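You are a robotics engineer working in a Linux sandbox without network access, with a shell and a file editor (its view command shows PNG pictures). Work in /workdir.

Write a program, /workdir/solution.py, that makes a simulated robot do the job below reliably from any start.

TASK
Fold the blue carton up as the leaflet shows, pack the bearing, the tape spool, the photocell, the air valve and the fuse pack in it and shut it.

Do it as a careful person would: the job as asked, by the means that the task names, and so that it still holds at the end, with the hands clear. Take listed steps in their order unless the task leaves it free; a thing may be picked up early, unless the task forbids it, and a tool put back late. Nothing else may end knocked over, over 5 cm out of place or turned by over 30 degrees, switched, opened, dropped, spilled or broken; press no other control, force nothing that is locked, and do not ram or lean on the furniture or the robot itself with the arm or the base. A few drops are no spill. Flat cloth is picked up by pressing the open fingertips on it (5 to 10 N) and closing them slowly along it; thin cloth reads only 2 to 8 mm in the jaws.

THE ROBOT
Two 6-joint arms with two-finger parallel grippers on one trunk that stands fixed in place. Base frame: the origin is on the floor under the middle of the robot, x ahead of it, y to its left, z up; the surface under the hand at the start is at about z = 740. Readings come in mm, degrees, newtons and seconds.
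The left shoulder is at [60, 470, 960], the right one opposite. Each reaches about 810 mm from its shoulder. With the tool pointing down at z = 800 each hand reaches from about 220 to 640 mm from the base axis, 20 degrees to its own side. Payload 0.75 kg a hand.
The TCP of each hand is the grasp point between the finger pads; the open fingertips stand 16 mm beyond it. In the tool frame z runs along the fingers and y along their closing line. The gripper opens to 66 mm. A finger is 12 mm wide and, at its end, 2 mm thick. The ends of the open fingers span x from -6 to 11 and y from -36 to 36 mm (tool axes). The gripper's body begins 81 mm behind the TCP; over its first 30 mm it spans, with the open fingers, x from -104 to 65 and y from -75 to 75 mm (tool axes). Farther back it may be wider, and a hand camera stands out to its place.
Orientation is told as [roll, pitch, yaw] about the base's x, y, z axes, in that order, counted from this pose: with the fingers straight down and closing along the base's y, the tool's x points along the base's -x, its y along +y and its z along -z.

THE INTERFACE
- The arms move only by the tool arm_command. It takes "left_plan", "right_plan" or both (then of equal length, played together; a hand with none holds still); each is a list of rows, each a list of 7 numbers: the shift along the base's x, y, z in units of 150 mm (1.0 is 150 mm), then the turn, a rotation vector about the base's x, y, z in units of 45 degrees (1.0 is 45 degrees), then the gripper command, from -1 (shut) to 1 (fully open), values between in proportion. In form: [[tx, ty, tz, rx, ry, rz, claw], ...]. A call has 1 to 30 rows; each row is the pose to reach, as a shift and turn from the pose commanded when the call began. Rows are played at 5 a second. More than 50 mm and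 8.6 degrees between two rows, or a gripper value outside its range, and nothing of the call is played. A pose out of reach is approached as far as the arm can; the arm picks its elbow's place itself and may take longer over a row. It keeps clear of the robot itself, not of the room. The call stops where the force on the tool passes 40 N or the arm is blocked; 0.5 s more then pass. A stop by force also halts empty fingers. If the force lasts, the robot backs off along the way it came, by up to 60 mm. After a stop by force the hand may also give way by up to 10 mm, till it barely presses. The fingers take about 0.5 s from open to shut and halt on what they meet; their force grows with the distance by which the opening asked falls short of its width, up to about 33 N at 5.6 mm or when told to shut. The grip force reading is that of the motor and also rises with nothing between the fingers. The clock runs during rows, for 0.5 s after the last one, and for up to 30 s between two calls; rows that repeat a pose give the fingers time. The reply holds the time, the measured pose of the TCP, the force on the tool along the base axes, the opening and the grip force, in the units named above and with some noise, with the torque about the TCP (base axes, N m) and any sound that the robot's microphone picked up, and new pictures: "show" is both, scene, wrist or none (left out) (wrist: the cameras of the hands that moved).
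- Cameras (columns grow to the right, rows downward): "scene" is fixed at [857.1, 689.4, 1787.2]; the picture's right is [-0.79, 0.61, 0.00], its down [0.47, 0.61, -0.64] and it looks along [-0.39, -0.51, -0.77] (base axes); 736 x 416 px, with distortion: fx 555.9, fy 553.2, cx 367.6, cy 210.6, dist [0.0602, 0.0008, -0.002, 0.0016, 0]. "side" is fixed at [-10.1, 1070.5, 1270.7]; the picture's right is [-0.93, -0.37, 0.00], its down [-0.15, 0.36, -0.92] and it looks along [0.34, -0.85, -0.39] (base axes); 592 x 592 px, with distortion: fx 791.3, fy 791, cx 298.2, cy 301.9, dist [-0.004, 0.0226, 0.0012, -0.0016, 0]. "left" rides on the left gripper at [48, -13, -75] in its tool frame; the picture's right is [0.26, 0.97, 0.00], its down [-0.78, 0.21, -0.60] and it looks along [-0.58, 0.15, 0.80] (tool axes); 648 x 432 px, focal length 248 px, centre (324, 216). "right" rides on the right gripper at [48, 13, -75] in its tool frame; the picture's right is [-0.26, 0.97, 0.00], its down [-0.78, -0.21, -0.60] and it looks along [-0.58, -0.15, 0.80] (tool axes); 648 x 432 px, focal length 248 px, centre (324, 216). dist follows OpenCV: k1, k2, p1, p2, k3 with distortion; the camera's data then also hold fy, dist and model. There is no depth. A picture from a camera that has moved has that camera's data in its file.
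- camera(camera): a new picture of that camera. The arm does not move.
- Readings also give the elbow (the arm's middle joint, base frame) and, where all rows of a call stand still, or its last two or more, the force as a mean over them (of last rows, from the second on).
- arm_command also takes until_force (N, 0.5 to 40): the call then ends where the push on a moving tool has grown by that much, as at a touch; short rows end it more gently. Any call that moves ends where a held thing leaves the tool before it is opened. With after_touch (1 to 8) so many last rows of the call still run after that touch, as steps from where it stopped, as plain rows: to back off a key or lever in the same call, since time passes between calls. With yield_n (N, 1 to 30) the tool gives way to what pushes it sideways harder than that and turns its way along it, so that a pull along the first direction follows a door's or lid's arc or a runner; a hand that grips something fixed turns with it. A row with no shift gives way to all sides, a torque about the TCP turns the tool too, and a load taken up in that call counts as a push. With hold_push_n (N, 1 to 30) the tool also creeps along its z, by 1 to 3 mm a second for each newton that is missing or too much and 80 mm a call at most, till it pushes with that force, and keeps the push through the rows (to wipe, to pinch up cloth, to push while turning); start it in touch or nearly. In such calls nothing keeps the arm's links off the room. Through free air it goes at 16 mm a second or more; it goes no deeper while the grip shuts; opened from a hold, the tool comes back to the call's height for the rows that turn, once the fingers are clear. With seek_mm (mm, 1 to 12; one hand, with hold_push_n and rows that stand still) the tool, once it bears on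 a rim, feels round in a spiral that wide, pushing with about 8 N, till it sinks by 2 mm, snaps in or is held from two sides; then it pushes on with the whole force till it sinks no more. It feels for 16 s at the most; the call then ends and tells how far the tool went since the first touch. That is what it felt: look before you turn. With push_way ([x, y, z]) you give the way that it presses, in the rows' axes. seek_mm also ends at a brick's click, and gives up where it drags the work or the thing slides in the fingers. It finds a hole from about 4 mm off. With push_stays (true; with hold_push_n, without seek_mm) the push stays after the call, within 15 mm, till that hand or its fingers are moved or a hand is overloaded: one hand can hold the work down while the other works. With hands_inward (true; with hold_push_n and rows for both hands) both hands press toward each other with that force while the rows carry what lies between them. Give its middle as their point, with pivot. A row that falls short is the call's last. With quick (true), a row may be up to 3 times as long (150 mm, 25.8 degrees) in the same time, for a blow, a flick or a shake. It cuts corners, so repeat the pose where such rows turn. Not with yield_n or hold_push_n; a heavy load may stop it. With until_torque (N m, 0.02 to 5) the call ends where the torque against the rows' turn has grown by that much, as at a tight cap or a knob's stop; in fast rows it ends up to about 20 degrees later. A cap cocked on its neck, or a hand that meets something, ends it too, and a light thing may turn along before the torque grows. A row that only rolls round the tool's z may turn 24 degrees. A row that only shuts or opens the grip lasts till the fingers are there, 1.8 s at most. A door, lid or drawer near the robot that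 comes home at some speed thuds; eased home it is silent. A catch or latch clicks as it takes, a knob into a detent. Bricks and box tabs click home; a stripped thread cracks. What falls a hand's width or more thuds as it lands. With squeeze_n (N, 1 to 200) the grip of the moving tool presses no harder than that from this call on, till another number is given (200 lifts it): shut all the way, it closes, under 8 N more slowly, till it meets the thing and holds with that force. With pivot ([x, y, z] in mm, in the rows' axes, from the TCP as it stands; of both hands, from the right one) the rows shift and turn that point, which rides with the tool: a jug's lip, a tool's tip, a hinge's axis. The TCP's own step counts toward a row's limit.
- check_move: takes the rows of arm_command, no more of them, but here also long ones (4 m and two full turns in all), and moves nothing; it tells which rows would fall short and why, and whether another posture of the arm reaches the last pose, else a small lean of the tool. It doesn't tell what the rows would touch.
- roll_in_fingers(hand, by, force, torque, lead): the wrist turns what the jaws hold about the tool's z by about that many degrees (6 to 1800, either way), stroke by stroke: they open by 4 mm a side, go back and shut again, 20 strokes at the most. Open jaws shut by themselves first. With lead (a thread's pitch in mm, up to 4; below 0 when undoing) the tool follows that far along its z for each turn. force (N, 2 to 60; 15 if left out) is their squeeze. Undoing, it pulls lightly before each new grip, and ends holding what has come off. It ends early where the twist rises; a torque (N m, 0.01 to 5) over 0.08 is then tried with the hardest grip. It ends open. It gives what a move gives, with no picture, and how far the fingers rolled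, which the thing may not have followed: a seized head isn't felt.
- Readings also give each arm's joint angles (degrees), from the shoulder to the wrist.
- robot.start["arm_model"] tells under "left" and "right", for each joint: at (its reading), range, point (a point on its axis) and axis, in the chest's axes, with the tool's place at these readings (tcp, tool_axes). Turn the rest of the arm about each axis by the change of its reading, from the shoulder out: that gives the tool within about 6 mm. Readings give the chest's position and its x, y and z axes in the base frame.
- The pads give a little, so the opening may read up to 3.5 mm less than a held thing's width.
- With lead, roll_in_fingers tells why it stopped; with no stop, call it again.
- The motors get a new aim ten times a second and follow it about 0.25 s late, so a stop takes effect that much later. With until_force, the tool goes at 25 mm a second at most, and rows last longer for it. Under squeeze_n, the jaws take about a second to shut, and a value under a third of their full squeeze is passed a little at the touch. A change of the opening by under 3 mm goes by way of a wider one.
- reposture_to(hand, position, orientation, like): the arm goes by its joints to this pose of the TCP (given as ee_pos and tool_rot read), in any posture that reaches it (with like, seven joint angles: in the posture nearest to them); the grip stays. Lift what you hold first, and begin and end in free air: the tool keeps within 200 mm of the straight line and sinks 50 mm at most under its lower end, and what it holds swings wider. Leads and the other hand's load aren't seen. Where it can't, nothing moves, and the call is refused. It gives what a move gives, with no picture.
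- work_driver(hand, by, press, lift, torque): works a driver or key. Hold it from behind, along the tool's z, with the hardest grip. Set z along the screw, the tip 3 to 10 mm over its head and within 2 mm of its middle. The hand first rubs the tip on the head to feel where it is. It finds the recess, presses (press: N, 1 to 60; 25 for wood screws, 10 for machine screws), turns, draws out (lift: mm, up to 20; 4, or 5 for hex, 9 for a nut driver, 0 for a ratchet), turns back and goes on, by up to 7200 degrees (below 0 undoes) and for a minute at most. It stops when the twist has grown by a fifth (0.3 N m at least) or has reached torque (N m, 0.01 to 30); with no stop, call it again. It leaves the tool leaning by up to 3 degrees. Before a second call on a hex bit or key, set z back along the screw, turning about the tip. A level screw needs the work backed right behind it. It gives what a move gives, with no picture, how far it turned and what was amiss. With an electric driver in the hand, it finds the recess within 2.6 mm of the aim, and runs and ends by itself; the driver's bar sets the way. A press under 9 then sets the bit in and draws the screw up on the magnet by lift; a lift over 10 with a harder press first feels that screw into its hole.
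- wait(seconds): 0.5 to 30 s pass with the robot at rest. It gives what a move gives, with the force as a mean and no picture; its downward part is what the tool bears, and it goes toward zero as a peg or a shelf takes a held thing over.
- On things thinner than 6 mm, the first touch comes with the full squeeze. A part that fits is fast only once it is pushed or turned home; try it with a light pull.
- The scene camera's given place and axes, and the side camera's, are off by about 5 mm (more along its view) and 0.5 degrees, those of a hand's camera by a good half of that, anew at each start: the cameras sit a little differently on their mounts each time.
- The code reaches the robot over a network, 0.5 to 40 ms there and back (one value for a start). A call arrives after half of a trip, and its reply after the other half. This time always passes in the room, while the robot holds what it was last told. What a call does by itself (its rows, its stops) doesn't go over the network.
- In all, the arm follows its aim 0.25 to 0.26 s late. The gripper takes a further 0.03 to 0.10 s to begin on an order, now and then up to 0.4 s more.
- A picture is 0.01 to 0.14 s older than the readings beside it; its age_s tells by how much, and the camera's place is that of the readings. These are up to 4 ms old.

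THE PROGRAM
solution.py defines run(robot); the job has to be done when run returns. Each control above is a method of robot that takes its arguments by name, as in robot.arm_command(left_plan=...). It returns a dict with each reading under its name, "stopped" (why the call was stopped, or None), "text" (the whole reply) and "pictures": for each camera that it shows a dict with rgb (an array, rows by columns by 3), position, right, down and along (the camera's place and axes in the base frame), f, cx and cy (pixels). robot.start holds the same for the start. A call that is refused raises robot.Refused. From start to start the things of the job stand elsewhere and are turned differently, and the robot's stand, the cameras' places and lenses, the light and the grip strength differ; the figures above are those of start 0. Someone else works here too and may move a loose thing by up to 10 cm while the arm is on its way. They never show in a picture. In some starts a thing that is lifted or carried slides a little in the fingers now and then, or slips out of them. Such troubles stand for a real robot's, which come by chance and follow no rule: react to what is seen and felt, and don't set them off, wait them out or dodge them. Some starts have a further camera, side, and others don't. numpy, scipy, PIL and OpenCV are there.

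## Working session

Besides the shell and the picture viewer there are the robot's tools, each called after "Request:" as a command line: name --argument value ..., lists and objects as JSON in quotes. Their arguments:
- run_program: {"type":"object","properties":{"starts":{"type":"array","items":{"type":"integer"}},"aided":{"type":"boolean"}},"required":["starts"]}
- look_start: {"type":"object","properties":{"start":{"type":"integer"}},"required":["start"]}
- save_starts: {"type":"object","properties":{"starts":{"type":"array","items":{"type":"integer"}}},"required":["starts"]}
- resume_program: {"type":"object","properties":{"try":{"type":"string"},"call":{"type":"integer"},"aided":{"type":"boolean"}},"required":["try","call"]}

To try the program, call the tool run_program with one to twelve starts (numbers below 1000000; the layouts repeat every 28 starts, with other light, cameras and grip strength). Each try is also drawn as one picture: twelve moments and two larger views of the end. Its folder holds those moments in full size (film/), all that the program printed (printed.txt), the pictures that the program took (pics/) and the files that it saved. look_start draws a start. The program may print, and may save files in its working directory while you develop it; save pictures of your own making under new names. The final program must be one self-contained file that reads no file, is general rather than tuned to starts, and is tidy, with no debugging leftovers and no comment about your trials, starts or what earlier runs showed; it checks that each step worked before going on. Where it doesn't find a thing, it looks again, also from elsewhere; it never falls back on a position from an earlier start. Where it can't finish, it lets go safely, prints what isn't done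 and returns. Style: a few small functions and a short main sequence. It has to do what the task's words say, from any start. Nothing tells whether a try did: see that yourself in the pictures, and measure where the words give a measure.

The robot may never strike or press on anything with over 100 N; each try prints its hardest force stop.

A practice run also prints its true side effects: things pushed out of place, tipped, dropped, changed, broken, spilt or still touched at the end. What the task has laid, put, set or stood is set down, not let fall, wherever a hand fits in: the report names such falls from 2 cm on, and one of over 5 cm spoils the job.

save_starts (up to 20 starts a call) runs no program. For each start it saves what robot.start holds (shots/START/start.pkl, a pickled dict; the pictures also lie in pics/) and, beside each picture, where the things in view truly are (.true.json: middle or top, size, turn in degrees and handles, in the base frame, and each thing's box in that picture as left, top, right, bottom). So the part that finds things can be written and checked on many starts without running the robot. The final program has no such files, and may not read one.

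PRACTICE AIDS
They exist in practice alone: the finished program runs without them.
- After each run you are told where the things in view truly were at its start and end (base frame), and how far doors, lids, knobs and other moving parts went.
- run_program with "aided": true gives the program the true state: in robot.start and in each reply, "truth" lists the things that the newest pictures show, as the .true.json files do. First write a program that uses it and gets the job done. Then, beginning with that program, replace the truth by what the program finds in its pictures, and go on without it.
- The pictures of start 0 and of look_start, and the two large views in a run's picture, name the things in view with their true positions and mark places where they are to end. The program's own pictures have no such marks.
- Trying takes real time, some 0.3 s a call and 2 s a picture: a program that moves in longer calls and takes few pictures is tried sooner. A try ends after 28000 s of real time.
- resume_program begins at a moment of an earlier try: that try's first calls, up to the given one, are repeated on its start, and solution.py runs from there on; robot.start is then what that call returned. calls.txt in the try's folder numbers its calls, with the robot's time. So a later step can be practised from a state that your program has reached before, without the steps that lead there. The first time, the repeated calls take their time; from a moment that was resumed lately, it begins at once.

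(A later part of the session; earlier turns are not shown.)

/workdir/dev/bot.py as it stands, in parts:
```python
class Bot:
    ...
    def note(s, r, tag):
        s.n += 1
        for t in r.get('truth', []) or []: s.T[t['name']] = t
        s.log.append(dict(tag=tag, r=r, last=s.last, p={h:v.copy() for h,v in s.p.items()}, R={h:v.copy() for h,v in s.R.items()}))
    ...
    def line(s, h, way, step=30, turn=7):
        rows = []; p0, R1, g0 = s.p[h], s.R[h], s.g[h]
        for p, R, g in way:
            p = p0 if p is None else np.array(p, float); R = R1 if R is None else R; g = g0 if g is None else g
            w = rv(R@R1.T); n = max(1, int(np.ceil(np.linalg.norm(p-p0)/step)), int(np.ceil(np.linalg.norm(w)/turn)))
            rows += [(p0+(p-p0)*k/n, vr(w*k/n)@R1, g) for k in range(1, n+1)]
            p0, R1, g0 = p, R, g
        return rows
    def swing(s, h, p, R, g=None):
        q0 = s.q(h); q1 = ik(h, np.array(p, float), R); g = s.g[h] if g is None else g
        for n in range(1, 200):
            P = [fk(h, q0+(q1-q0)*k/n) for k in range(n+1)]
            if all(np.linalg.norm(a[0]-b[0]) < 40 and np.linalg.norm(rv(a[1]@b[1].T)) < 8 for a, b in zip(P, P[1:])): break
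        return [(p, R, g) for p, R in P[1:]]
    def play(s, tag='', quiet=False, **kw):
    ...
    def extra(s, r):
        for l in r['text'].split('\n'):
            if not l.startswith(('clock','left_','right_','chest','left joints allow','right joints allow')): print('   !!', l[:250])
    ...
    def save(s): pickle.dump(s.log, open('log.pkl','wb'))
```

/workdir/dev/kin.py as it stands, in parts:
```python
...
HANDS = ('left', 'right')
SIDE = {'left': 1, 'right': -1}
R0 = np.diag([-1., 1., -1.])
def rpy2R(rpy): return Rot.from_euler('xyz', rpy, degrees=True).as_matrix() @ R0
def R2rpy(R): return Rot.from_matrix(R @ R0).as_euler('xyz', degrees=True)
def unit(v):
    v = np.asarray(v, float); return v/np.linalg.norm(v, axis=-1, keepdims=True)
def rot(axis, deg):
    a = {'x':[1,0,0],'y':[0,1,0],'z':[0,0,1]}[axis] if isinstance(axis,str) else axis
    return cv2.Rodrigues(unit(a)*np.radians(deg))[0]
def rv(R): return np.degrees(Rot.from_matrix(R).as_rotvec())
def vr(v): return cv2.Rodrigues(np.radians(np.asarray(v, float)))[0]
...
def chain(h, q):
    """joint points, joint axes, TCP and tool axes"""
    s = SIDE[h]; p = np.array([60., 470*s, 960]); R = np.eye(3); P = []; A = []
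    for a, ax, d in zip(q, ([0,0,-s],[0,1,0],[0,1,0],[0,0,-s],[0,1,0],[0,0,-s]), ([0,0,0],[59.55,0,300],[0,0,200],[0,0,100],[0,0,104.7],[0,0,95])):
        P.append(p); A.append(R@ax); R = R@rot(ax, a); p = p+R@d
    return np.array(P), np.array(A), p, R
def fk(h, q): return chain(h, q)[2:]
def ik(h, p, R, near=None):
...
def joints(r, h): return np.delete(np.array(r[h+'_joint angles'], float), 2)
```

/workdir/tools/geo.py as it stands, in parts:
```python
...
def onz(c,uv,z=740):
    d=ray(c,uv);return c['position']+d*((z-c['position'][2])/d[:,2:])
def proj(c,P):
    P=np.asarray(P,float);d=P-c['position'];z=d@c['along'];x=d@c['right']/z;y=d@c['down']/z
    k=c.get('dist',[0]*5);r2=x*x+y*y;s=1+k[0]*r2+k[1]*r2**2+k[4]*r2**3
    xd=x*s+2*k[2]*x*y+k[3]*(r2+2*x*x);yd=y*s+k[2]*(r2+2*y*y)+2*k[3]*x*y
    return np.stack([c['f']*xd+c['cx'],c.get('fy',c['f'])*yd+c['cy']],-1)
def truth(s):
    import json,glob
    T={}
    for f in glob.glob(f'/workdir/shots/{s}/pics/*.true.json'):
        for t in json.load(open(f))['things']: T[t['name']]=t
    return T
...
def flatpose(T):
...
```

```bash
cd /workdir; cat > tools/calfit.py <<'E'
import sys;sys.path[:0]=['/workdir/tools','/workdir/dev']
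from kin import *
from geo import *
from scipy.ndimage import map_coordinates
HALF=np.array([(36,-182.5),(38.5,-185.5),(69,-185.5),(71.5,-182.5),(91,-182.5),(94.5,-136.3),(94.5,-129.6),(96.5,-129.6),(96.5,-80),(100,-80),(100,-138),(132,-138),(142.5,-120),(142.5,-78.3),(144.7,-78.3),(144.7,78.3),(142.5,78.3),(142.5,116),(132,135),(100,135),(100,80),(96.5,80),(96.5,129.7),(92,129.7),(92,137),(105,143),(118,157),(131.5,180),(131.5,261),(92,276),(92,282.9),(86.5,282.9),(75,322)])
def full(H): return np.vstack([H,(H*[-1,1])[::-1]])
def samples(poly,ds=3):
    E=[];Tt=[]
    for i in range(len(poly)):
        L=np.linalg.norm(poly[(i+1)%len(poly)]-poly[i])
        if L<8 or abs(abs(poly[i][0])-98.2)<3 and abs(poly[i][0]-poly[(i+1)%len(poly)][0])<2: continue
        t=np.arange(2.5,L-2.4,ds)/L;E+=[i]*len(t);Tt+=list(t)
    return np.array(E),np.array(Tt)
def pts(poly,E,t):
    a=poly[E];b=poly[(E+1)%len(poly)];d=unit(b-a)
    return a+(b-a)*t[:,None],np.c_[d[:,1],-d[:,0]]
def toW(pose,P,z=743):
    x,y,th=pose;return np.c_[x+np.cos(th)*P[:,0]-np.sin(th)*P[:,1],y+np.sin(th)*P[:,0]+np.cos(th)*P[:,1],np.full(len(P),z)]
def moved(c,x):
    R=vr(x[3:]);d=dict(c);d['position']=c['position']+x[:3]
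    for k in('right','down','along'):d[k]=R@c[k]
    return d
POLY=full(HALF)
M=np.zeros((1600,1200),np.uint8);cv2.fillPoly(M,[np.round((POLY+[300,320])*2).astype(np.int32)],1);M=cv2.morphologyEx(M,cv2.MORPH_CLOSE,np.ones((11,11)))
SDF=(cv2.distanceTransform(1-M,cv2.DIST_L2,5)-cv2.distanceTransform(M,cv2.DIST_L2,5))/2
def fitcam(c,pose,poly=POLY):
    im=cv2.GaussianBlur(c['rgb'].astype(np.float32),(0,0),0.8);ch=(im[...,2]-im[...,0])/(im.sum(2)+30)
    blue=ch>0.09;table=(ch<-0.02)&(im.sum(2)>220)
    n,lab,st,_=cv2.connectedComponentsWithStats(blue.astype(np.uint8));blue=np.isin(lab,[i for i in range(1,n) if st[i,4]>2500])
    edge=blue&(cv2.dilate((~blue).astype(np.uint8),np.ones((3,3)))>0)&(cv2.dilate(table.astype(np.uint8),np.ones((9,9)))>0)
    uv=np.argwhere(edge)[::3,::-1]
    if len(uv)<50: return None
    x0,y0,th=pose
    def f(x):
        P=onz(moved(c,x),uv,743)[:,:2]-[x0,y0];P=P@np.array([[np.cos(th),-np.sin(th)],[np.sin(th),np.cos(th)]])
        return np.r_[map_coordinates(SDF,((P+[300,320])*2).T[::-1],order=1,mode='nearest'),x[:3]/3,x[3:]]
    x=np.zeros(6)
    for sc in(15,4,1.5): x=least_squares(f,x,loss='cauchy',f_scale=sc,diff_step=None,jac=lambda x:np.stack([(f(x+d)-f(x-d))/.2 for d in np.eye(6)*.1],1),max_nfev=20).x
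    B=np.median(im[blue],0);T=np.median(im[table&(cv2.dilate(blue.astype(np.uint8),np.ones((25,25)))>0)],0)
    w=np.linalg.pinv(np.array([B,T]))[:,0];A=im@w
    E,t=samples(poly);P,N=pts(poly,E,t);W=toW(pose,P);Wt=toW(pose,P+np.c_[-N[:,1],N[:,0]]);Wn=toW(pose,P+N)
    for it in range(2):
        cc=moved(c,x);u=proj(cc,W);d=unit(proj(cc,Wt)-u);n=np.c_[d[:,1],-d[:,0]];n*=np.sign(((proj(cc,Wn)-u)*n).sum(1))[:,None]
        s=np.arange(-6,8.1,.5);S=u[:,None]+n[:,None]*s[:,None]
        a=map_coordinates(A,[S[...,1],S[...,0]],order=1,cval=-9);tb=map_coordinates(table.astype(float),[S[...,1],S[...,0]],order=1)
        ins=a[:,:5].mean(1);ok=(a.min(1)>-1)&(ins>.7)&(a[:,-5:].mean(1)<.25)&(tb[:,-2:].mean(1)>.9)&((W-cc['position'])@cc['along']>20)
        off=s[0]-.25+np.clip((a/ins[:,None]-.2)/.6,0,1).sum(1)*.5
        m=(u+n*off[:,None])[ok];n=n[ok]
        if ok.sum()<40: return None
        r=least_squares(lambda x:((proj(moved(c,x),W[ok])-m)*n).sum(1),x,loss='soft_l1',f_scale=.5);x=r.x
    cov=np.linalg.inv(r.jac.T@r.jac)
    return dict(x=x,cov=cov,rms=r.fun.std(),E=E[ok],t=t[ok],m=m,n=n,c={k:v for k,v in c.items() if k!='rgb'},pose=pose)
if __name__=='__main__':
    out=[]
    for run in sys.argv[1:]:
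        s=int(run.split('start')[1]);pose=flatpose(truth(s))
        for i,e in enumerate(pickle.load(open(f'runs/{run}/log.pkl','rb'))):
            for h,c in e['r']['pictures'].items():
                if h in HANDS:
                    F=fitcam(c,pose)
                    if F:
                        F.update(h=h,s=s,i=i,q=joints(e['last'],h),p=np.array(e['last'][h+'_ee_pos']),R=rpy2R(e['last'][h+'_tool_rot']),pc=e['p'][h],Rc=e['R'][h]);out.append(F)
    pickle.dump(out,open('tmp/cal.pkl','wb'))
E
time python3 tools/calfit.py 004_start3 004_start15 2>&1 | tail; cat > tools/ba.py <<'E'
from calfit import *
D=[F for F in pickle.load(open('tmp/cal.pkl','rb')) if F['rms']<2]
H=HALF.copy()
for it in range(6):
    def res(F,poly,x): return ((proj(moved(F['c'],x),toW(F['pose'],pts(poly,F['E'],F['t'])[0]))-F['m'])*F['n']).sum(1)
    H=least_squares(lambda v:np.r_[np.concatenate([res(F,full(v.reshape(-1,2)),F['x']) for F in D]),(v-HALF.ravel())*.5],H.ravel(),loss='soft_l1',f_scale=.5,max_nfev=5).x.reshape(-1,2)
    for F in D:
        r=least_squares(lambda x:res(F,full(H),x),F['x'],loss='soft_l1',f_scale=.5);F['x']=r.x;F['rms']=r.fun.std()
    print(len(D),np.median([F['rms'] for F in D]))
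print(np.round(H,1).tolist())
pickle.dump(D,open('tmp/cal2.pkl','wb'))
for F in D[:27]:
    x=F['x'];tcp=F['c']['position']+x[:3]+vr(x[3:])@(F['p']-F['c']['position'])-F['p']
    print(F['s'],F['h'][0],F['q'],'tcp',tcp,'rot tool',F['R'].T@x[3:],'sd',np.sqrt(np.diag(F['cov']))[:3],round(F['rms'],2))
E
cd /workdir; time PYTHONPATH=tools python3 tools/ba.py
```

```text
real	0m14.578s
user	0m14.512s
sys	0m0.223s
Traceback (most recent call last):
  File "/workdir/tools/ba.py", line 1, in <module>
    from calfit import *
  File "/workdir/tools/calfit.py", line 2, in <module>
    from kin import *
  File "/workdir/dev/kin.py", line 2, in <module>
    import numpy as np, cv2
ModuleNotFoundError: No module named 'cv2'

real	0m0.102s
user	0m0.144s
sys	0m0.012s
```

```bash
cd /workdir; time python3 tools/ba.py
```

```text
121 0.14070337148594267
121 0.12766082759980804
121 0.12328469308417771
121 0.12082751074345836
121 0.12026650182091422
121 0.11885302065211396
[[36.1, -182.6], [38.5, -185.7], [69.1, -185.7], [71.6, -182.7], [91.1, -182.7], [93.9, -136.3], [94.5, -129.6], [96.5, -129.6], [96.5, -80.0], [100.0, -80.0], [100.0, -138.0], [133.0, -137.9], [142.9, -118.3], [142.9, -78.2], [144.8, -78.7], [144.4, 78.5], [142.5, 78.0], [142.3, 115.1], [132.3, 134.8], [100.0, 135.0], [100.0, 80.0], [96.5, 80.0], [96.5, 129.7], [92.0, 129.7], [92.1, 136.7], [105.5, 142.2], [118.0, 156.0], [131.5, 180.6], [131.2, 261.0], [92.1, 276.5], [92.0, 282.9], [86.8, 282.7], [74.9, 322.4]]
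3 r [50.8 10.5 75.5  0.  94.9 50.6] tcp [-0.6  5.9  0.7] rot tool [-2.4 -2.6  2.5] sd [1.8 1.1 0.8] 0.15
3 l [51.2 12.5 75.8  0.  92.7 51. ] tcp [ 2.7 -2.7  2.4] rot tool [-1.5 -1.6  0.3] sd [4.3 2.  3.2] 0.15
3 l [ 67.   33.8  64.8  -6.9  72.7 -55.9] tcp [-2.4 -4.5  0.1] rot tool [-1.   1.6  0.8] sd [1.1 0.7 0.9] 0.11
3 l [ 50.3  26.7 101.9  61.9  36.4  90.4] tcp [-2.8 -0.8 -3.3] rot tool [-0.2 -1.5  1.8] sd [1.1 1.7 0.7] 0.1
3 l [ 48.9  26.3 104.2  65.9  34.3 100.4] tcp [-2.5 -0.8 -3.6] rot tool [-0.2 -1.5  1.5] sd [5.4 1.3 1.8] 0.09
3 l [62.  26.1 93.8  0.7 44.1 -4.1] tcp [-1.3 -5.2  1. ] rot tool [-1.4  0.3  1.4] sd [1.  1.2 1.4] 0.1
3 l [63.9 43.  67.6  4.2 46.8 74.3] tcp [ 1.2 -4.1  0.2] rot tool [-0.7 -1.4  1.5] sd [1.  0.4 1. ] 0.38
3 l [ 65.   28.9  92.1 -48.1  29.4 -79. ] tcp [-3.7 -4.7  0.1] rot tool [-0.2  0.6  1.9] sd [1.  0.5 0.3] 0.08
3 l [ 72.4  33.3  68.7 -41.5  62.5 -78.2] tcp [-0.4 -6.   2.8] rot tool [-0.1  1.   1.3] sd [10.7  2.8  4. ] 0.08
3 l [ 50.   47.3  47.4   6.9  69.9 112.8] tcp [ 1.3 -1.9 -0. ] rot tool [ 0.6 -2.   1.2] sd [0.9 0.7 0.2] 0.12
3 l [ 43.8  52.4  38.8  20.4  74.2 163.4] tcp [-0.  -0.6 -2.5] rot tool [ 1.6 -1.1  0.8] sd [0.7 0.6 0.4] 0.1
3 l [ 61.9  55.5  36.3  -5.4  79.2 -47.2] tcp [-2.7 -7.6 -0.3] rot tool [-1.2  1.9  0.1] sd [1.9 1.3 0.6] 0.98
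3 l [  71.1   59.1   30.9  -20.1   84.1 -145.4] tcp [-0.6 -1.   1.4] rot tool [1.6 0.7 0.6] sd [0.9 0.6 0.4] 0.17
3 l [63.  37.2 61.8 -0.5 80.6 24.8] tcp [ 1.8 -5.3  1.1] rot tool [-2.  -0.6  0.5] sd [0.5 0.6 0.3] 0.14
3 l [ 40.8  30.9  91.9  53.9  49.4 126.9] tcp [-2.5 -0.1 -3.8] rot tool [ 0.7 -1.7  1.3] sd [1.5 1.3 1.1] 0.08
3 l [ 47.1  40.   58.9   9.7  74.7 -59.7] tcp [-2.2 -4.4  0.4] rot tool [-0.8  1.7  0.7] sd [1.1 1.1 0.2] 0.09
3 l [  49.4   43.    49.2   -3.8   82.1 -108.9] tcp [-2.4 -1.6  1.5] rot tool [0.7 1.8 0.7] sd [0.8 0.7 0.3] 0.25
3 l [  66.5   48.6   46.    -7.4   76.8 -102.2] tcp [-2.  -2.   0.2] rot tool [0.5 1.7 0.8] sd [2.6 2.6 2. ] 0.07
3 l [ 57.9  28.9  91.7  10.1  31.9 -11.6] tcp [-2.9 -5.9  0.5] rot tool [-1.1  0.3  1.7] sd [0.9 0.5 0.5] 0.11
3 l [  38.9   50.5   37.8   32.4   76.1 -151.2] tcp [17.  31.9 71.8] rot tool [ 5.4 -0.6 15.4] sd [4.7 3.9 2.4] 1.91
3 l [  47.8   32.7   72.2   18.9   48.2 -135.9] tcp [-3.8 -2.  -2.1] rot tool [1.1 0.6 1.5] sd [2.4 1.4 1. ] 0.1
3 l [ 64.9  52.6  38.6 -10.4  84.2  64.2] tcp [ 2.7 -5.1  2.2] rot tool [-1.2 -1.7  0.5] sd [1.3 2.8 0.5] 0.08
3 l [ 60.4  60.6  14.2 -13.5  91.9 -88.7] tcp [-3.  -2.8  0.5] rot tool [0.1 1.8 0.4] sd [1.8 0.7 0.4] 0.12
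3 l [54.6 27.3 99.   3.2 24.5 13.7] tcp [-2.5 -6.4  1.9] rot tool [-1.  -0.1  1.8] sd [1.8 1.7 0.6] 0.1
3 l [55.5 39.2 65.  10.7 53.3 69.5] tcp [ 1.8 -4.7 -0.2] rot tool [-1.  -1.5  1.3] sd [3.5 2.2 2.5] 0.21
3 l [58.7 23.5 84.9  7.8 56.6  3.6] tcp [-0.7 -5.3  0.8] rot tool [-1.8  0.   1.1] sd [1.  0.7 0.6] 0.11
3 l [ 62.7  32.5  82.4  -8.8  49.  175.2] tcp [ 1.  -0.7  1. ] rot tool [ 1.3 -0.5  1.5] sd [1.5 0.9 0.6] 0.14
real	0m26.294s
user	0m30.527s
sys	0m0.249s
```

```bash
cd /workdir; cat > tools/errm.py <<'E'
from calfit import *
np.set_printoptions(precision=2)
D=[F for F in pickle.load(open('tmp/cal2.pkl','rb')) if F['rms']<.3]
def grav(h,q):
    P,A,p,R=chain(h,q)
    pts=[(P[1]+P[2])/2,(P[2]+P[4])/2,P[4]+R[:,2]*100-R[:,0]*12];ms=[.8,.8,.8];first=[1,2,5]
    t=np.zeros(6)
    for c,m,f in zip(pts,ms,first):
        for j in range(f+1): t[j]+=np.cross(c-P[j],[0,0,-9.81e-3*m])@A[j]
    return t
def design(F,kinds):
    h=F['h'];P,A,p,R=chain(h,F['q']);c=F['c']['position'];k=np.pi/180
    J=np.vstack([np.cross(A,c-P).T*k,A.T]);t=grav(h,F['q'])
    e=ik(h,F['pc'],F['Rc'],F['q'])-F['q']
    cols={'off':J[:,:5],'cam':np.block([[R,0*R],[0*R,R]]),'flex':(J*t)[:,1:5],'lash':(J*np.tanh(t/.05))[:,[3,5]],'dir':(J*np.tanh(e/.15)),'base':np.vstack([np.eye(3),np.zeros((3,3))]),'len':np.vstack([unit(np.array([P[2]-P[1],P[4]-P[2]])).T,np.zeros((3,2))]),'tilt':np.vstack([np.cross(np.eye(3)[:2],c-P[0]).T*k,np.eye(3)[:,:2]])}
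    return [cols[k] for k in kinds]
for kinds in (['off','cam'],['off','cam','flex'],['off','cam','flex','lash'],['off','cam','flex','lash','base'],['off','cam','flex','lash','base','dir'],['off','cam','flex','lash','base','len','tilt']):
  print(kinds)
  for s in (3,15):
    for h in HANDS:
        S=[F for F in D if F['s']==s and F['h']==h and F['i']<57]
        W=[np.linalg.cholesky(np.linalg.inv(F['cov']*.3**2+np.diag([.2]*3+[.05]*3)**2)).T for F in S]
        X=[np.hstack(design(F,kinds)) for F in S]
        A=np.vstack([w@x for w,x in zip(W,X)]);y=np.concatenate([w@F['x'] for w,F in zip(W,S)])
        th=np.linalg.solve(A.T@A+np.eye(A.shape[1])*.1,A.T@y);E=np.array([F['x']-x@th for F,x in zip(S,X)])
        tcp=E[:,:3]+np.cross(np.radians(E[:,3:]),[F['p']-F['c']['position'] for F in S])
        print(' ',s,h[0],len(S),'chi',round((A@th-y).std(),2),'tcp',1.48*np.median(abs(tcp),0),'rot',1.48*np.median(abs(E[:,3:]),0),*(np.split(th,np.cumsum([c.shape[1] for c in design(S[0],kinds)])[:-1]) if len(kinds) in(4,6) else []))
E
python3 tools/errm.py
```

```text
['off', 'cam']
  3 l 27 chi 3.15 tcp [1.16 1.59 0.45] rot [0.32 0.2  0.22]
  3 r 18 chi 5.04 tcp [1.18 1.55 0.9 ] rot [0.28 0.29 0.24]
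  15 l 32 chi 2.77 tcp [0.74 0.72 0.77] rot [0.18 0.22 0.15]
  15 r 19 chi 2.53 tcp [0.78 0.63 0.64] rot [0.12 0.34 0.15]
['off', 'cam', 'flex']
  3 l 27 chi 3.06 tcp [1.   1.33 0.56] rot [0.3  0.27 0.22]
  3 r 18 chi 4.48 tcp [1.28 1.06 0.94] rot [0.16 0.34 0.21]
  15 l 32 chi 2.52 tcp [0.8  0.58 0.86] rot [0.14 0.21 0.16]
  15 r 19 chi 2.45 tcp [0.94 0.61 0.66] rot [0.14 0.28 0.15]
['off', 'cam', 'flex', 'lash']
  3 l 27 chi 3.06 tcp [0.97 1.37 0.56] rot [0.29 0.28 0.22] [ 0.72  0.89 -0.51 -1.95  0.32] [-1.69 -1.71 -3.17  0.03 -0.13 -0.43] [ 0.   -0.16 -0.65  0.24] [0.04 0.02]
  3 r 18 chi 4.47 tcp [1.16 1.11 0.99] rot [0.2  0.34 0.21] [ 0.77 -2.84  1.27 -0.23 -3.37] [-3.21  5.19  3.84 -0.01 -0.28  3.08] [ 0.12  0.29  0.15 -0.04] [0.12 0.07]
  15 l 32 chi 2.5 tcp [0.75 0.63 0.87] rot [0.15 0.21 0.17] [-1.07 -1.3   0.57  3.86  0.07] [ 1.78 -4.5  -6.03 -0.01 -0.21 -1.01] [ 0.07 -0.1   0.67 -0.33] [-0.08 -0.09]
  15 r 19 chi 2.44 tcp [0.94 0.61 0.66] rot [0.16 0.27 0.14] [-0.46  0.22  0.37 -0.39  1.6 ] [-4.43  0.32  0.91  0.11 -0.06  0.61] [ 0.01 -0.22 -0.2  -0.17] [-0.05 -0.05]
['off', 'cam', 'flex', 'lash', 'base']
  3 l 27 chi 1.88 tcp [0.46 0.46 0.67] rot [0.08 0.16 0.13]
  3 r 18 chi 2.17 tcp [0.89 0.85 0.75] rot [0.11 0.24 0.16]
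  15 l 32 chi 2.3 tcp [0.86 0.59 0.65] rot [0.08 0.24 0.13]
  15 r 19 chi 1.78 tcp [0.47 0.65 0.5 ] rot [0.11 0.18 0.1 ]
['off', 'cam', 'flex', 'lash', 'base', 'dir']
  3 l 27 chi 1.86 tcp [0.45 0.42 0.72] rot [0.08 0.15 0.14] [ 0.25 -0.15  0.24 -1.88 -0.01] [-1.87 -1.82 -0.4  -0.08 -0.13  0.02] [ 0.04 -0.04  0.22  0.  ] [-0.01  0.09] [-2.24 -5.28  2.52] [ 0.01 -0.02 -0.03  0.   -0.01  0.02]
  3 r 18 chi 2.02 tcp [0.68 0.59 0.62] rot [0.1  0.24 0.15] [ 0.54  0.07 -0.97 -0.18 -2.46] [-2.17  5.13  0.04 -0.02 -0.4   2.81] [-0.01  0.07 -0.74 -0.05] [ 0.03 -0.14] [-7.94 -7.17 -2.94] [-0.03  0.    0.06 -0.02  0.09 -0.1 ]
  15 l 32 chi 2.21 tcp [0.74 0.65 0.73] rot [0.09 0.23 0.14] [-0.88 -0.83  0.28  3.8   0.22] [ 2.01 -4.51 -7.32  0.01 -0.17 -1.22] [ 0.05 -0.17 -0.01 -0.35] [-0.01 -0.07] [ 0.6   2.27 -0.96] [ 0.01 -0.03  0.02 -0.06  0.02 -0.  ]
  15 r 19 chi 1.71 tcp [0.63 0.73 0.53] rot [0.12 0.17 0.14] [ 0.11  0.49  0.32 -0.37  1.79] [-4.77  1.13 -0.64  0.05 -0.07  1.16] [ 0.   -0.31 -0.47 -0.22] [-0.03 -0.08] [ 4.13 -3.95 -1.23] [-0.03 -0.04 -0.04  0.    0.02 -0.07]
['off', 'cam', 'flex', 'lash', 'base', 'len', 'tilt']
  3 l 27 chi 1.21 tcp [0.36 0.36 0.22] rot [0.06 0.1  0.08]
  3 r 18 chi 1.46 tcp [0.58 0.6  0.42] rot [0.06 0.16 0.1 ]
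  15 l 32 chi 1.36 tcp [0.7  0.27 0.32] rot [0.08 0.13 0.1 ]
  15 r 19 chi 1.7 tcp [0.6  0.76 0.54] rot [0.08 0.19 0.11]
```

```bash
cd /workdir; cat >> dev/kin.py <<'E'
def grav(h, q):
    P, A, p, R = chain(h, q); t = np.zeros(6)
    for c, f in (((P[1]+P[2])/2, 2), ((P[2]+P[4])/2, 3), (P[4]+R[:,2]*100-R[:,0]*12, 6)):
        t[:f] += (np.cross(c-P[:f], [0,0,-0.8*9.81e-3])*A[:f]).sum(1)
    return t
E
cat > tools/trk.py <<'E'
from calfit import *
np.set_printoptions(precision=2)
for run in ('004_start3','004_start15'):
  L=pickle.load(open(f'runs/{run}/log.pkl','rb'))
  for h in HANDS:
    rows=[]
    for a,e in zip(L[:56],L[1:57]):
        if np.allclose(a['p'][h],e['p'][h]): continue
        q=joints(e['r'],h);qc=ik(h,e['p'][h],e['R'][h],q);d=qc-ik(h,a['p'][h],a['R'][h],joints(a['r'],h))
        P,A,p,R=chain(h,q);J=np.vstack([np.cross(A,p-P).T*np.pi/180,A.T])
        tau=np.vstack([np.cross(A,p-P).T/1000,A.T]).T@np.r_[e['r'][h+'_ft_force'],e['r'][h+'_moment']]
        rows.append((q-qc,d,grav(h,q),np.linalg.inv(J)@np.block([[np.eye(3),0*R],[0*R,R]]),tau))
    A=np.vstack([np.hstack([np.diag(-np.sign(d)),np.diag(t),Ji]) for e,d,t,Ji,_ in rows]);y=np.concatenate([r[0] for r in rows]);w=np.concatenate([abs(r[1])>2 for r in rows])
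    th=np.linalg.lstsq(A[w],y[w])[0];E=((y-A@th)*w).reshape(-1,6)
    print(run,h,'fric',th[:6],'sag',th[6:12],'cmd0',th[12:],'res',E.std(0))
    print('   tau*sign',np.median([r[4]*np.sign(r[1]) for r in rows],0))
    if run[-1]=='3' and h=='left':
        for r,e in list(zip(rows,E))[:14]: print(r[0],np.round(r[1]),r[2][1:],e,r[4])
E
python3 tools/trk.py
```

```text
004_start3 left fric [ 0.05  0.79 -0.07 -0.24  0.04  0.77] sag [  0.     0.25  -0.18   0.9    1.1  108.4 ] cmd0 [-6.35  1.15  7.14  0.77 -1.38 -3.77] res [0.36 0.79 1.68 0.68 1.31 6.01]
   tau*sign [-0.18  0.15 -2.17  0.    1.33 -0.02]
[-0.42  0.6  -0.85  0.7   1.16 -0.52] [-53. -16.  26.   0. -11. -53.] [ 4.49  3.58 -0.01  0.08  0.  ] [ 0.24  0.93 -1.46 -0.    1.33 -4.39] [-0.03  0.01 -2.06 -0.04 -1.25  0.  ]
[-0.28 -0.2   0.32  2.05  0.96 -1.77] [ 69.  48. -36. -29. -27. -17.] [ 8.58  3.61  0.22  0.23 -0.04] [-0.3   0.49 -1.1   0.69  1.78 -0.92] [-0.66  0.39  2.45  0.27  1.97  0.05]
[-0.4   2.09 -0.59  1.4   1.61 -1.05] [  0. -13.   0.  20.  17. -36.] [ 7.91  3.66  0.01  0.17 -0.02] [-0.    0.51 -0.   -0.52  0.97 -3.07] [-0.22  1.28  0.06 -0.07 -0.64  0.01]
[ 0.75  0.48 -0.08 -3.02 -0.55  3.09] [-18.  -5.  37.  73. -34. 142.] [ 6.75  3.06 -0.29 -0.06 -0.01] [-0.43 -0.13 -0.32  0.53  0.48 -3.34] [-0.1   1.34 -1.58  0.25 -0.98 -0.08]
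[ 0.54  0.45 -0.22 -3.9  -0.37  3.62] [-1. -0.  2.  5. -2.  9.] [ 6.65  3.   -0.29 -0.1  -0.02] [-0.   -0.   -0.22  0.31  0.39 -1.87] [-0.96  1.24 -1.45  0.18 -1.02 -0.04]
[-0.61  0.47  0.87  1.83  0.06 -1.68] [ 14.  -0. -11. -71.   9. -99.] [ 7.01  3.37 -0.01  0.31 -0.  ] [-0.82 -0.   -0.47  0.94  1.18 -5.57] [-0.28  1.37  0.99 -0.01  0.14  0.06]
[ 0.09 -1.27  2.81 -0.9  -1.39  0.62] [  1.  19. -28.   6.   4.  76.] [8.5  3.63 0.05 0.32 0.04] [-0.   -0.57  0.97  0.85  0.05 -8.61] [ 0.41  0.57  2.85 -0.02  1.94 -0.04]
[-0.13  1.39 -1.41  5.21  2.21 -5.29] [   1.  -17.   29.  -58.  -21. -147.] [ 7.33  3.46  0.18  0.21 -0.03] [-0.   -0.07 -0.44  0.36  0.19 -1.54] [ 0.49  1.1  -1.55 -0.09 -0.98  0.07]
[-0.2   0.42 -1.35  2.04  1.99 -2.46] [  7.   5. -23.  10.  33.  -2.] [ 7.91  3.71  0.38  0.14 -0.03] [-0.4  -0.09  0.36 -0.76  0.03 -2.33] [-1.09  0.38  2.36  0.28  1.76 -0.03]
[ 0.46 -0.34  0.71 -1.37  0.24  0.58] [-23.  15. -23.  52.   9. 188.] [ 8.81  3.69 -0.    0.17  0.02] [-0.57  0.21 -0.7   0.33  0.61 -6.  ] [-0.16  0.16  1.28 -0.12  1.28 -0.01]
[ 0.41  0.83 -1.66 -1.69  2.1   1.05] [-6.  4. -6. 14.  2. 50.] [ 9.02  3.64 -0.25  0.1  -0.03] [-0.33  0.13 -0.54 -0.25  0.11 -0.62] [ 0.38  0.55  1.67 -0.17  1.65 -0.03]
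[-0.46  0.58 -0.91  1.23  1.85 -0.39] [  19.    3.   -3.  -29.    5. -209.] [ 9.23  3.72  0.    0.19 -0.02] [-0.37  1.53 -3.46 -0.09  2.92 -2.88] [-0.66  1.31  3.05 -0.04  2.83  0.04]
[-0.11  2.62 -4.79 -0.07  4.3  -0.98] [  9.   2.  -2. -13.   2. -98.] [9.19 3.54 0.22 0.   0.02] [-0.58 -0.   -0.   -0.23  0.02 -7.39] [-1.06  0.84  1.81 -0.05  1.92  0.05]
[-0.05  0.93  0.8   0.47 -0.52 -0.62] [ -8. -20.  25.  19.   1. 170.] [ 8.07  3.58  0.05  0.09 -0.  ] [-0.62  0.67 -1.71  0.07  0.   -4.06] [-0.09 -0.05 -2.96 -0.09 -2.57 -0.  ]
004_start3 right fric [0.14 0.81 0.39 0.1  0.   0.26] sag [ 0.    0.17  0.08  0.6   0.81 -1.23] cmd0 [-0.5  -0.43  6.97 -0.81 -0.76 -0.03] res [0.11 0.15 0.24 0.17 0.19 0.18]
   tau*sign [ 0.1   0.25 -2.5  -0.01  1.54 -0.03]
004_start15 left fric [0.19 0.78 0.16 0.21 0.03 0.03] sag [-0.    0.29 -0.27  0.66  0.79 -0.8 ] cmd0 [-2.23  2.74 10.07  0.58 -0.82  0.12] res [0.1  0.33 0.79 0.26 0.51 0.38]
   tau*sign [-0.08  0.16 -2.06  0.01  0.98 -0.03]
004_start15 right fric [0.11 0.85 0.32 0.18 0.08 0.15] sag [ 0.    0.28 -0.15  0.61 -0.36 -1.45] cmd0 [-1.77 -2.12 11.48 -0.9  -0.74 -0.06] res [0.19 0.16 0.42 0.25 0.27 0.32]
   tau*sign [ 0.05 -0.2  -2.   -0.07  1.31 -0.01]
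```

```bash
cd /workdir; cat >> dev/bot.py <<'E'
    def repose(s, h, p, R):
        s.last = s.r.reposture_to(hand=h, position=[float(v) for v in p], orientation=[float(v) for v in R2rpy(R)], like=[float(v) for v in np.insert(ik(h, np.array(p, float), R), 2, 0)])
        s.p[h], s.R[h] = np.array(p, float), R; s.note(s.last, 'repose'); s.extra(s.last)
        r = s.last; print(s.n, 'repose', h, r['clock'], np.array(r[h+'_ee_pos'])-s.p[h], rv(rpy2R(r[h+'_tool_rot'])@s.R[h].T))
import builtins
def print(*a): builtins.print(*a, file=open('out.txt', 'a'))
E
cat > dev/e3.py <<'E'
def run(robot):
    b = Bot(robot); rng = np.random.default_rng(1)
    try:
        for h in HANDS: b.repose(h, [400, 350*SIDE[h], 1000], rpy2R([0,0,0]))
        n = 0
        while n < 50:
            rows = {}
            for h in HANDS:
                while True:
                    q = b.q(h)+rng.normal(size=6)*[1,2,4,2,2,4]*rng.choice([1,8])
                    p, R = fk(h, q)
                    if 300 < p[0] < 680 and 200 < p[1]*SIDE[h] < 520 and 840 < p[2] < 1000 and 25 < q[2] < 140 and 15 < q[4] < 110 and abs(q[3]) < 60 and abs(q[5]) < 160 and R[2,2] < -.4: break
                rows[h] = b.swing(h, p, R)
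            b.play('id', **rows); n += 1
            if n % 10 == 0:
                for k in (1, 10): b.play('still', **{h: rows[h][-1:]*k for h in HANDS})
        R = rot('z', -45)@rot('y', -20)@R0
        b.play('above', left=b.swing('left', [400,40,820], R, 0))
        for z in list(range(775, 715, -5))+list(range(725, 795, 5)):
            b.play('press', left=b.line('left', [([400,40,z], R, 0)])+[(np.array([400,40,z]), R, 0)]*2)
    finally:
        b.save()
E
cat dev/kin.py dev/bot.py dev/e3.py > solution.py
```

```text
(no output)
```

Request:
run_program --starts '[3]' --aided true

```text
start 3: the program ran to its end; ended at 107 s after 89 calls; force stops 1, the hardest at 40 N; side effects: none; picture: runs/005_start3/film.png
truly, at the start (base frame, mm): blue carton middle [396.0, 20.0, 741.0], turned 173.0 degrees; bearing middle [374.0, 360.0, 749.0], turned -137.0 degrees; blue carton inside top [396.0, 19.0, 743.0], turned 173.0 degrees; tape spool middle [529.0, 282.0, 749.0], turned 66.0 degrees; photocell middle [266.0, 235.0, 749.0], turned -103.0 degrees; air valve middle [468.0, -368.0, 750.0], turned -5.0 degrees; fuse pack middle [299.0, -407.0, 749.0], turned -82.0 degrees; blue carton right front ear middle [291.0, 142.0, 741.0], turned to -0.0 degrees (shut 90.0, open 0.0); blue carton front wall middle [410.0, 125.0, 741.0], turned to -0.0 degrees (shut 90.0, open 0.0); blue carton wall top middle [414.0, 152.0, 741.0], turned to -0.0 degrees (shut 90.0, open 0.0); blue carton inner wall middle [417.0, 179.0, 741.0], turned to 0.0 degrees (shut 90.0, open 0.0); blue carton right side middle [277.0, 36.0, 741.0], turned to 0.0 degrees (shut 90.0, open 0.0); blue carton right lid wing middle [260.0, -173.0, 741.0], turned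 to 0.0 degrees (shut 90.0, open 0.0); blue carton lid middle [370.0, -184.0, 741.0], turned to 0.0 degrees (shut 90.0, open 0.0); blue carton back wall middle [383.0, -85.0, 741.0], turned to -0.0 degrees (shut 90.0, open 0.0); blue carton right back ear middle [263.0, -68.0, 741.0], turned to 0.0 degrees (shut 90.0, open 0.0)
truly, at the end (base frame, mm): blue carton middle [407.0, 9.0, 741.0], turned 172.0 degrees; bearing middle [374.0, 360.0, 749.0], turned -137.0 degrees; blue carton inside top [407.0, 7.0, 743.0], turned 172.0 degrees; tape spool middle [529.0, 282.0, 749.0], turned 66.0 degrees; photocell middle [266.0, 235.0, 749.0], turned -103.0 degrees; air valve middle [468.0, -368.0, 750.0], turned -5.0 degrees; fuse pack middle [299.0, -407.0, 749.0], turned -82.0 degrees; blue carton front wall middle [421.0, 113.0, 742.0], turned to 0.0 degrees (shut 90.0, open 0.0); blue carton wall top middle [425.0, 141.0, 742.0], turned to -0.0 degrees (shut 90.0, open 0.0); blue carton right side middle [288.0, 24.0, 742.0], turned to 0.4 degrees (shut 90.0, open 0.0); blue carton back wall middle [393.0, -96.0, 741.0], turned to -0.0 degrees (shut 90.0, open 0.0); blue carton left side middle [527.0, -7.0, 742.0], turned to 0.1 degrees (shut 90.0, open 0.0); blue carton inner wall middle [428.0, 167.0, 742.0], turned to -0.0 degrees (shut 90.0, open 0.0); blue carton right front ear middle [302.0, 131.0, 742.0], turned to 0.0 degrees (shut 90.0, open 0.0); blue carton left front ear middle [541.0, 99.0, 742.0], turned to 0.0 degrees (shut 90.0, open 0.0); blue carton right back ear middle [274.0, -80.0, 742.0], turned to 0.1 degrees (shut 90.0, open 0.0)
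truly, parts that move: blue carton right front ear turns from 90 (shut) to 0 (open) degrees: -0 at the start, -0 to -0 on the way, 0 at the end; blue carton front wall turns from 90 (shut) to 0 (open) degrees: -0 at the start, -0 to 0.1 on the way, 0 at the end; blue carton wall top turns from 90 (shut) to 0 (open) degrees: -0 at the start, -0 to -0 on the way, -0 at the end; blue carton inner wall turns from 90 (shut) to 0 (open) degrees: 0 at the start, 0 to 0 on the way, -0 at the end; blue carton right side turns from 90 (shut) to 0 (open) degrees: 0 at the start, 0 to 0.4 on the way, 0.4 at the end; blue carton right lid wing turns from 90 (shut) to 0 (open) degrees: 0 at the start, 0 to 0 on the way, 0 at the end; blue carton lid turns from 90 (shut) to 0 (open) degrees: 0 at the start, 0 to 0 on the way, 0 at the end; blue carton back wall turns from 90 (shut) to 0 (open) degrees: -0 at the start, -0 to 0.1 on the way, -0 at the end
```

```bash
cd /workdir; head -4 runs/005_start3/out.txt; grep -B2 still runs/005_start3/out.txt | grep ' l ' | head -6; grep -A1 press runs/005_start3/out.txt | cut -c1-170; cat > tools/trk.py <<'E'
from calfit import *
np.set_printoptions(precision=2)
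for run in ('005_start3',):
  L=pickle.load(open(f'runs/{run}/log.pkl','rb'))
  for h in HANDS:
    rows=[]
    for a,e in zip(L,L[1:]):
        if e['tag']!='id': continue
        q=joints(e['r'],h);qc=ik(h,e['p'][h],e['R'][h],q);d=qc-ik(h,a['p'][h],a['R'][h],joints(a['r'],h))
        rows.append((q-qc,d,grav(h,q),q))
    A=np.vstack([np.hstack([np.diag(-np.sign(d)),np.diag(t),np.eye(6)]) for e,d,t,_ in rows]);y=np.concatenate([r[0] for r in rows]);w=np.concatenate([abs(r[1])>1.5 for r in rows])
    th=np.linalg.lstsq(A[w],y[w])[0];E=((y-A@th)*w).reshape(-1,6)
    print(run,h,'fric',th[:6],'sag',th[6:12],'c',th[12:],'res',E.std(0))
    if h=='left':
        for r,e in list(zip(rows,E))[:16]: print(r[0],np.round(r[1],1),r[2][1:],np.round(r[3]))
E
python3 tools/trk.py
```

```text
1 repose left 1.4 [ 0.2 -0.7 -8.6] [0.4 1.5 0.2]
2 repose right 2.7 [ 0.1  0.9 -8.1] [-0.4  1.5  0. ]
3 id l t 4.3 cmd [391.5 360.3 983.7] err [-0.1 -0.6 -1.5] [-0.3  0.1  0.1] F [1.1, -1.1, 2.1] w 66.0 
3 id r t 4.3 cmd [ 318.2 -352.8  933.7] err [ 1.3  0.4 -1.1] [-0.  -0.5 -0.4] F [1.0, -0.3, 1.6] w 66.0 
12 id l t 15.2 cmd [315.9 470.5 960.3] err [-0.3 -0.6 -4. ] [0.1 1.1 0.1] F [5.7, 0.1, 0.8] w 66.0 
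13 still l t 15.9 cmd [315.9 470.5 960.3] err [-0.5 -0.8 -4.2] [-0.   1.2  0.2] F [5.8, 0.0, 0.9] w 66.0 
14 still l t 18.5 cmd [315.9 470.5 960.3] err [-0.8 -0.8 -4.4] [-0.   1.2  0.2] F [4.8, 0.4, 1.4] w 66.0 
24 id l t 29.6 cmd [418.9 366.2 952.1] err [-1.3 -0.3 -0.4] [ 0.4  0.1 -0.1] F [-0.2, 0.0, 1.7] w 66.0 
25 still l t 30.4 cmd [418.9 366.2 952.1] err [-2.  -0.4 -0.9] [ 0.3  0.2 -0.1] F [1.5, 0.4, 2.2] w 66.0 
26 still l t 32.9 cmd [418.9 366.2 952.1] err [-2.3 -0.4 -1.4] [ 0.3  0.3 -0. ] F [1.4, -0.4, 2.8] w 66.0 
64 press l t 79.8 cmd [400  40 775] err [-4.   3.3 -6.6] [ 0.9  0.6 -0. ] F [-2.2, 3.3, 2.8] w 0.0 
65 press l t 80.9 cmd [400  40 770] err [-4.1  3.  -6.8] [ 0.9  0.6 -0. ] F [-3.5, 4.0, 2.9] w 0.0 
66 press l t 82.0 cmd [400  40 765] err [-3.5  2.5 -3.6] [ 0.7  0.4 -0.1] F [-4.3, 5.7, 7.1] w 0.0 
67 press l t 83.1 cmd [400  40 760] err [-2.1  1.   1.2] [ 0.3  0.1 -0.1] F [-5.7, 7.6, 13.4] w 0.0 
68 press l t 84.2 cmd [400  40 755] err [-0.9 -0.7  6.1] [-0.1 -0.3 -0.2] F [-5.5, 6.8, 16.5] w 0.0 
69 press l t 85.3 cmd [400  40 750] err [ 0.6 -2.1 11.1] [-0.5 -0.6 -0.2] F [-8.1, 9.4, 21.8] w 0.0 
70 press l t 86.4 cmd [400  40 745] err [ 2.3 -4.3 16.1] [-1.  -1.  -0.2] F [-9.3, 12.0, 25.9] w 0.0 
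71 press l t 87.5 cmd [400  40 740] err [ 3.8 -6.1 20.9] [-1.5 -1.3 -0.2] F [-10.6, 12.9, 28.5] w 0.0 
72 press l t 88.6 cmd [400  40 735] err [ 5.8 -8.6 26.1] [-2.  -1.7 -0.3] F [-12.6, 13.8, 32.9] w 0.0 
73 press l t 89.5 cmd [400  40 730] err [  6.9 -11.   32. ] [-2.3 -2.1 -0.3] F [3.1, -2.9, -1.0] w 0.0 stopped in row 2 (left hand): the force on the tool passed its limi
   !! stops so far: 1, the hardest at 40 N
--
74 press l t 90.6 cmd [400  40 725] err [  7.3 -11.8  37.2] [-2.7 -2.3 -0.3] F [-0.6, -0.1, 1.7] w 0.0 
   !! stops so far: 1, the hardest at 40 N
75 press l t 91.7 cmd [400  40 720] err [  8.6 -13.   41.6] [-3.  -2.6 -0.2] F [-1.3, 2.8, 7.8] w 0.0 
   !! stops so far: 1, the hardest at 40 N
76 press l t 92.8 cmd [400  40 725] err [  8.6 -13.   36.7] [-3.  -2.6 -0.2] F [-0.1, -0.8, 4.2] w 0.0 
   !! stops so far: 1, the hardest at 40 N
77 press l t 93.9 cmd [400  40 730] err [  7.7 -11.8  31.8] [-2.6 -2.3 -0.2] F [2.4, -3.3, 1.1] w 0.0 
   !! stops so far: 1, the hardest at 40 N
78 press l t 95.0 cmd [400  40 735] err [  6.5 -10.3  26.9] [-2.1 -2.  -0.1] F [2.4, -2.9, -2.9] w 0.0 
   !! stops so far: 1, the hardest at 40 N
79 press l t 96.1 cmd [400  40 740] err [ 5.  -8.1 21.9] [-1.5 -1.5 -0.1] F [3.7, -4.8, -4.2] w 0.0 
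   !! stops so far: 1, the hardest at 40 N
80 press l t 97.2 cmd [400  40 745] err [ 4.6 -7.4 19.4] [-1.3 -1.3 -0.1] F [2.4, -3.1, -4.5] w 0.0 
   !! stops so far: 1, the hardest at 40 N
81 press l t 98.3 cmd [400  40 750] err [ 5.  -7.7 19.8] [-1.3 -1.3 -0.1] F [3.5, -4.4, -5.7] w 0.0 
   !! stops so far: 1, the hardest at 40 N
82 press l t 99.4 cmd [400  40 755] err [ 4.7 -7.5 19.4] [-1.3 -1.3 -0.1] F [3.3, -4.4, -4.8] w 0.0 
   !! stops so far: 1, the hardest at 40 N
83 press l t 100.5 cmd [400  40 760] err [ 4.6 -7.3 19.2] [-1.2 -1.3 -0.2] F [3.3, -2.7, -5.3] w 0.0 
   !! stops so far: 1, the hardest at 40 N
84 press l t 101.6 cmd [400  40 765] err [ 4.7 -7.4 19.1] [-1.3 -1.3 -0.1] F [1.8, -3.1, -4.8] w 0.0 
   !! stops so far: 1, the hardest at 40 N
85 press l t 102.7 cmd [400  40 770] err [ 4.4 -7.1 18.5] [-1.1 -1.3 -0.1] F [1.1, -0.8, -4.8] w 0.0 
   !! stops so far: 1, the hardest at 40 N
86 press l t 103.8 cmd [400  40 775] err [ 4.5 -7.  18.9] [-1.1 -1.3 -0.1] F [1.6, -2.2, -4.5] w 0.0 
   !! stops so far: 1, the hardest at 40 N
87 press l t 104.9 cmd [400  40 780] err [ 3.9 -6.7 18.3] [-1.1 -1.2 -0.2] F [1.2, -0.1, -5.9] w 0.0 
   !! stops so far: 1, the hardest at 40 N
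88 press l t 106.0 cmd [400  40 785] err [ 4.4 -6.9 17.9] [-0.9 -1.1 -0.2] F [0.3, -0.4, -4.9] w 0.0 
   !! stops so far: 1, the hardest at 40 N
89 press l t 107.2 cmd [400  40 790] err [ 4.3 -7.  17.7] [-1.  -1.1 -0.1] F [0.6, 0.0, -4.8] w 0.0 
   !! stops so far: 1, the hardest at 40 N
005_start3 left fric [0.11 0.45 0.46 0.23 0.21 0.17] sag [ 0.    0.04 -0.08  0.61  0.7   5.72] c [0.09 0.39 0.72 0.01 0.02 0.08] res [0.08 0.16 0.14 0.11 0.1  0.17]
[-0.09  0.05  0.17  0.31 -0.2  -0.13] [ 0.3  1.6  1.3 -2.6  1.8  1.8] [ 4.92  3.44  0.06  0.02 -0.01] [ 20.   3. 102.  -2.  80.  21.]
[ 0.32  1.26 -0.19 -0.03  0.38  0.3 ] [ -1.3  -7.7  19.2   0.6  -4.7 -25. ] [ 3.87  3.07  0.02 -0.09 -0.  ] [ 19.  -4. 120.  -2.  76.  -4.]
[ 0.23  1.05 -0.08  0.34  0.4  -0.2 ] [-0.3  0.1  1.1 -2.  -2.2  0.8] [ 3.85  3.05  0.04 -0.07 -0.  ] [ 18.  -4. 122.  -4.  74.  -3.]
[ 0.66  0.39  0.92 -0.19 -0.05 -0.08] [-1.4  0.7 -2.6  1.7 -0.3  2.7] [ 3.92  3.13  0.03 -0.04 -0.  ] [ 17.  -4. 120.  -2.  73.  -0.]
[ 0.31  0.77  0.31  0.04 -0.18  0.38] [ 0.1 -0.4  3.4  0.1  0.  -2.9] [ 3.81  3.01  0.02 -0.08 -0.  ] [ 17.  -4. 123.  -2.  73.  -3.]
[ 0.26 -0.09  1.24 -0.21 -0.12  0.36] [-0.3  1.1 -1.6  0.6 -0.4 -3.4] [ 3.85  3.04  0.01 -0.06 -0.  ] [ 17.  -3. 122.  -2.  73.  -6.]
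[ 0.13  0.21 -0.22 -0.36 -0.04  0.53] [ 0.2  1.4  2.7  3.9  0.4 -2.4] [ 3.89  2.9  -0.03 -0.11  0.01] [ 17.  -2. 123.   2.  73.  -8.]
[ 0.25 -0.01  0.01 -0.16  0.19 -0.19] [-1.6  2.2  0.7  1.1 -2.1  7.3] [ 3.99  2.79 -0.04 -0.12  0.01] [ 15.   0. 124.   3.  72.  -2.]
[ 0.01  0.9   0.93  0.18 -0.02 -0.11] [-9.4 -7.  -6.6 -5.3  0.9 -9.4] [ 3.85  3.29  0.    0.03 -0.  ] [  6.  -6. 118.  -2.  72. -11.]
[ 0.25  1.03 -0.07 -0.26  0.18  0.41] [ -9.1 -11.9  11.5   6.4  -6.4 -64.6] [ 2.69  3.35 -0.13  0.06 -0.  ] [ -3. -18. 129.   4.  66. -75.]
[-0.33  0.87  0.71 -0.11 -0.01 -0.07] [ 0.7 -0.9 -3.5  0.2  0.9 -0.9] [ 2.69  3.47 -0.14  0.1  -0.01] [ -3. -19. 126.   5.  67. -77.]
[-0.12  0.73  0.98  0.01 -0.04  0.02] [ 1.4 -0.2 -2.6 -1.8 -0.8 -0.9] [ 2.75  3.56 -0.12  0.15 -0.01] [ -1. -19. 124.   3.  66. -77.]
[ 0.16  0.24 -0.09 -0.34  0.23 -0.29] [-1.7  1.7  1.7  1.7 -0.7  3.3] [ 2.83  3.52 -0.14  0.13 -0.01] [ -3. -18. 124.   4.  66. -74.]
[ 0.17  0.61  0.5  -0.12 -0.43  0.01] [-0.9 -0.4 -0.4  2.3  1.2 -3. ] [ 2.81  3.5  -0.17  0.12 -0.01] [ -4. -18. 125.   7.  66. -77.]
[ 0.19  0.35  0.98 -0.61 -0.54  0.32] [  3.4  23.7 -16.2  27.9   2.8  -6.2] [ 4.99  3.25 -0.44 -0.08  0.02] [ -0.   6. 109.  34.  69. -83.]
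[ 0.16  0.33  0.8  -0.28 -0.18  0.35] [ 2.1  1.8 -1.1  0.1 -1.  -3.1] [ 5.15  3.24 -0.44 -0.09  0.01] [  2.   7. 108.  35.  68. -86.]
005_start3 right fric [0.09 0.71 0.52 0.25 0.22 0.31] sag [-0.    0.08  0.    0.46  0.22  0.28] c [-0.03  0.35  0.33 -0.04  0.02 -0.  ] res [0.09 0.12 0.21 0.09 0.13 0.15]
```

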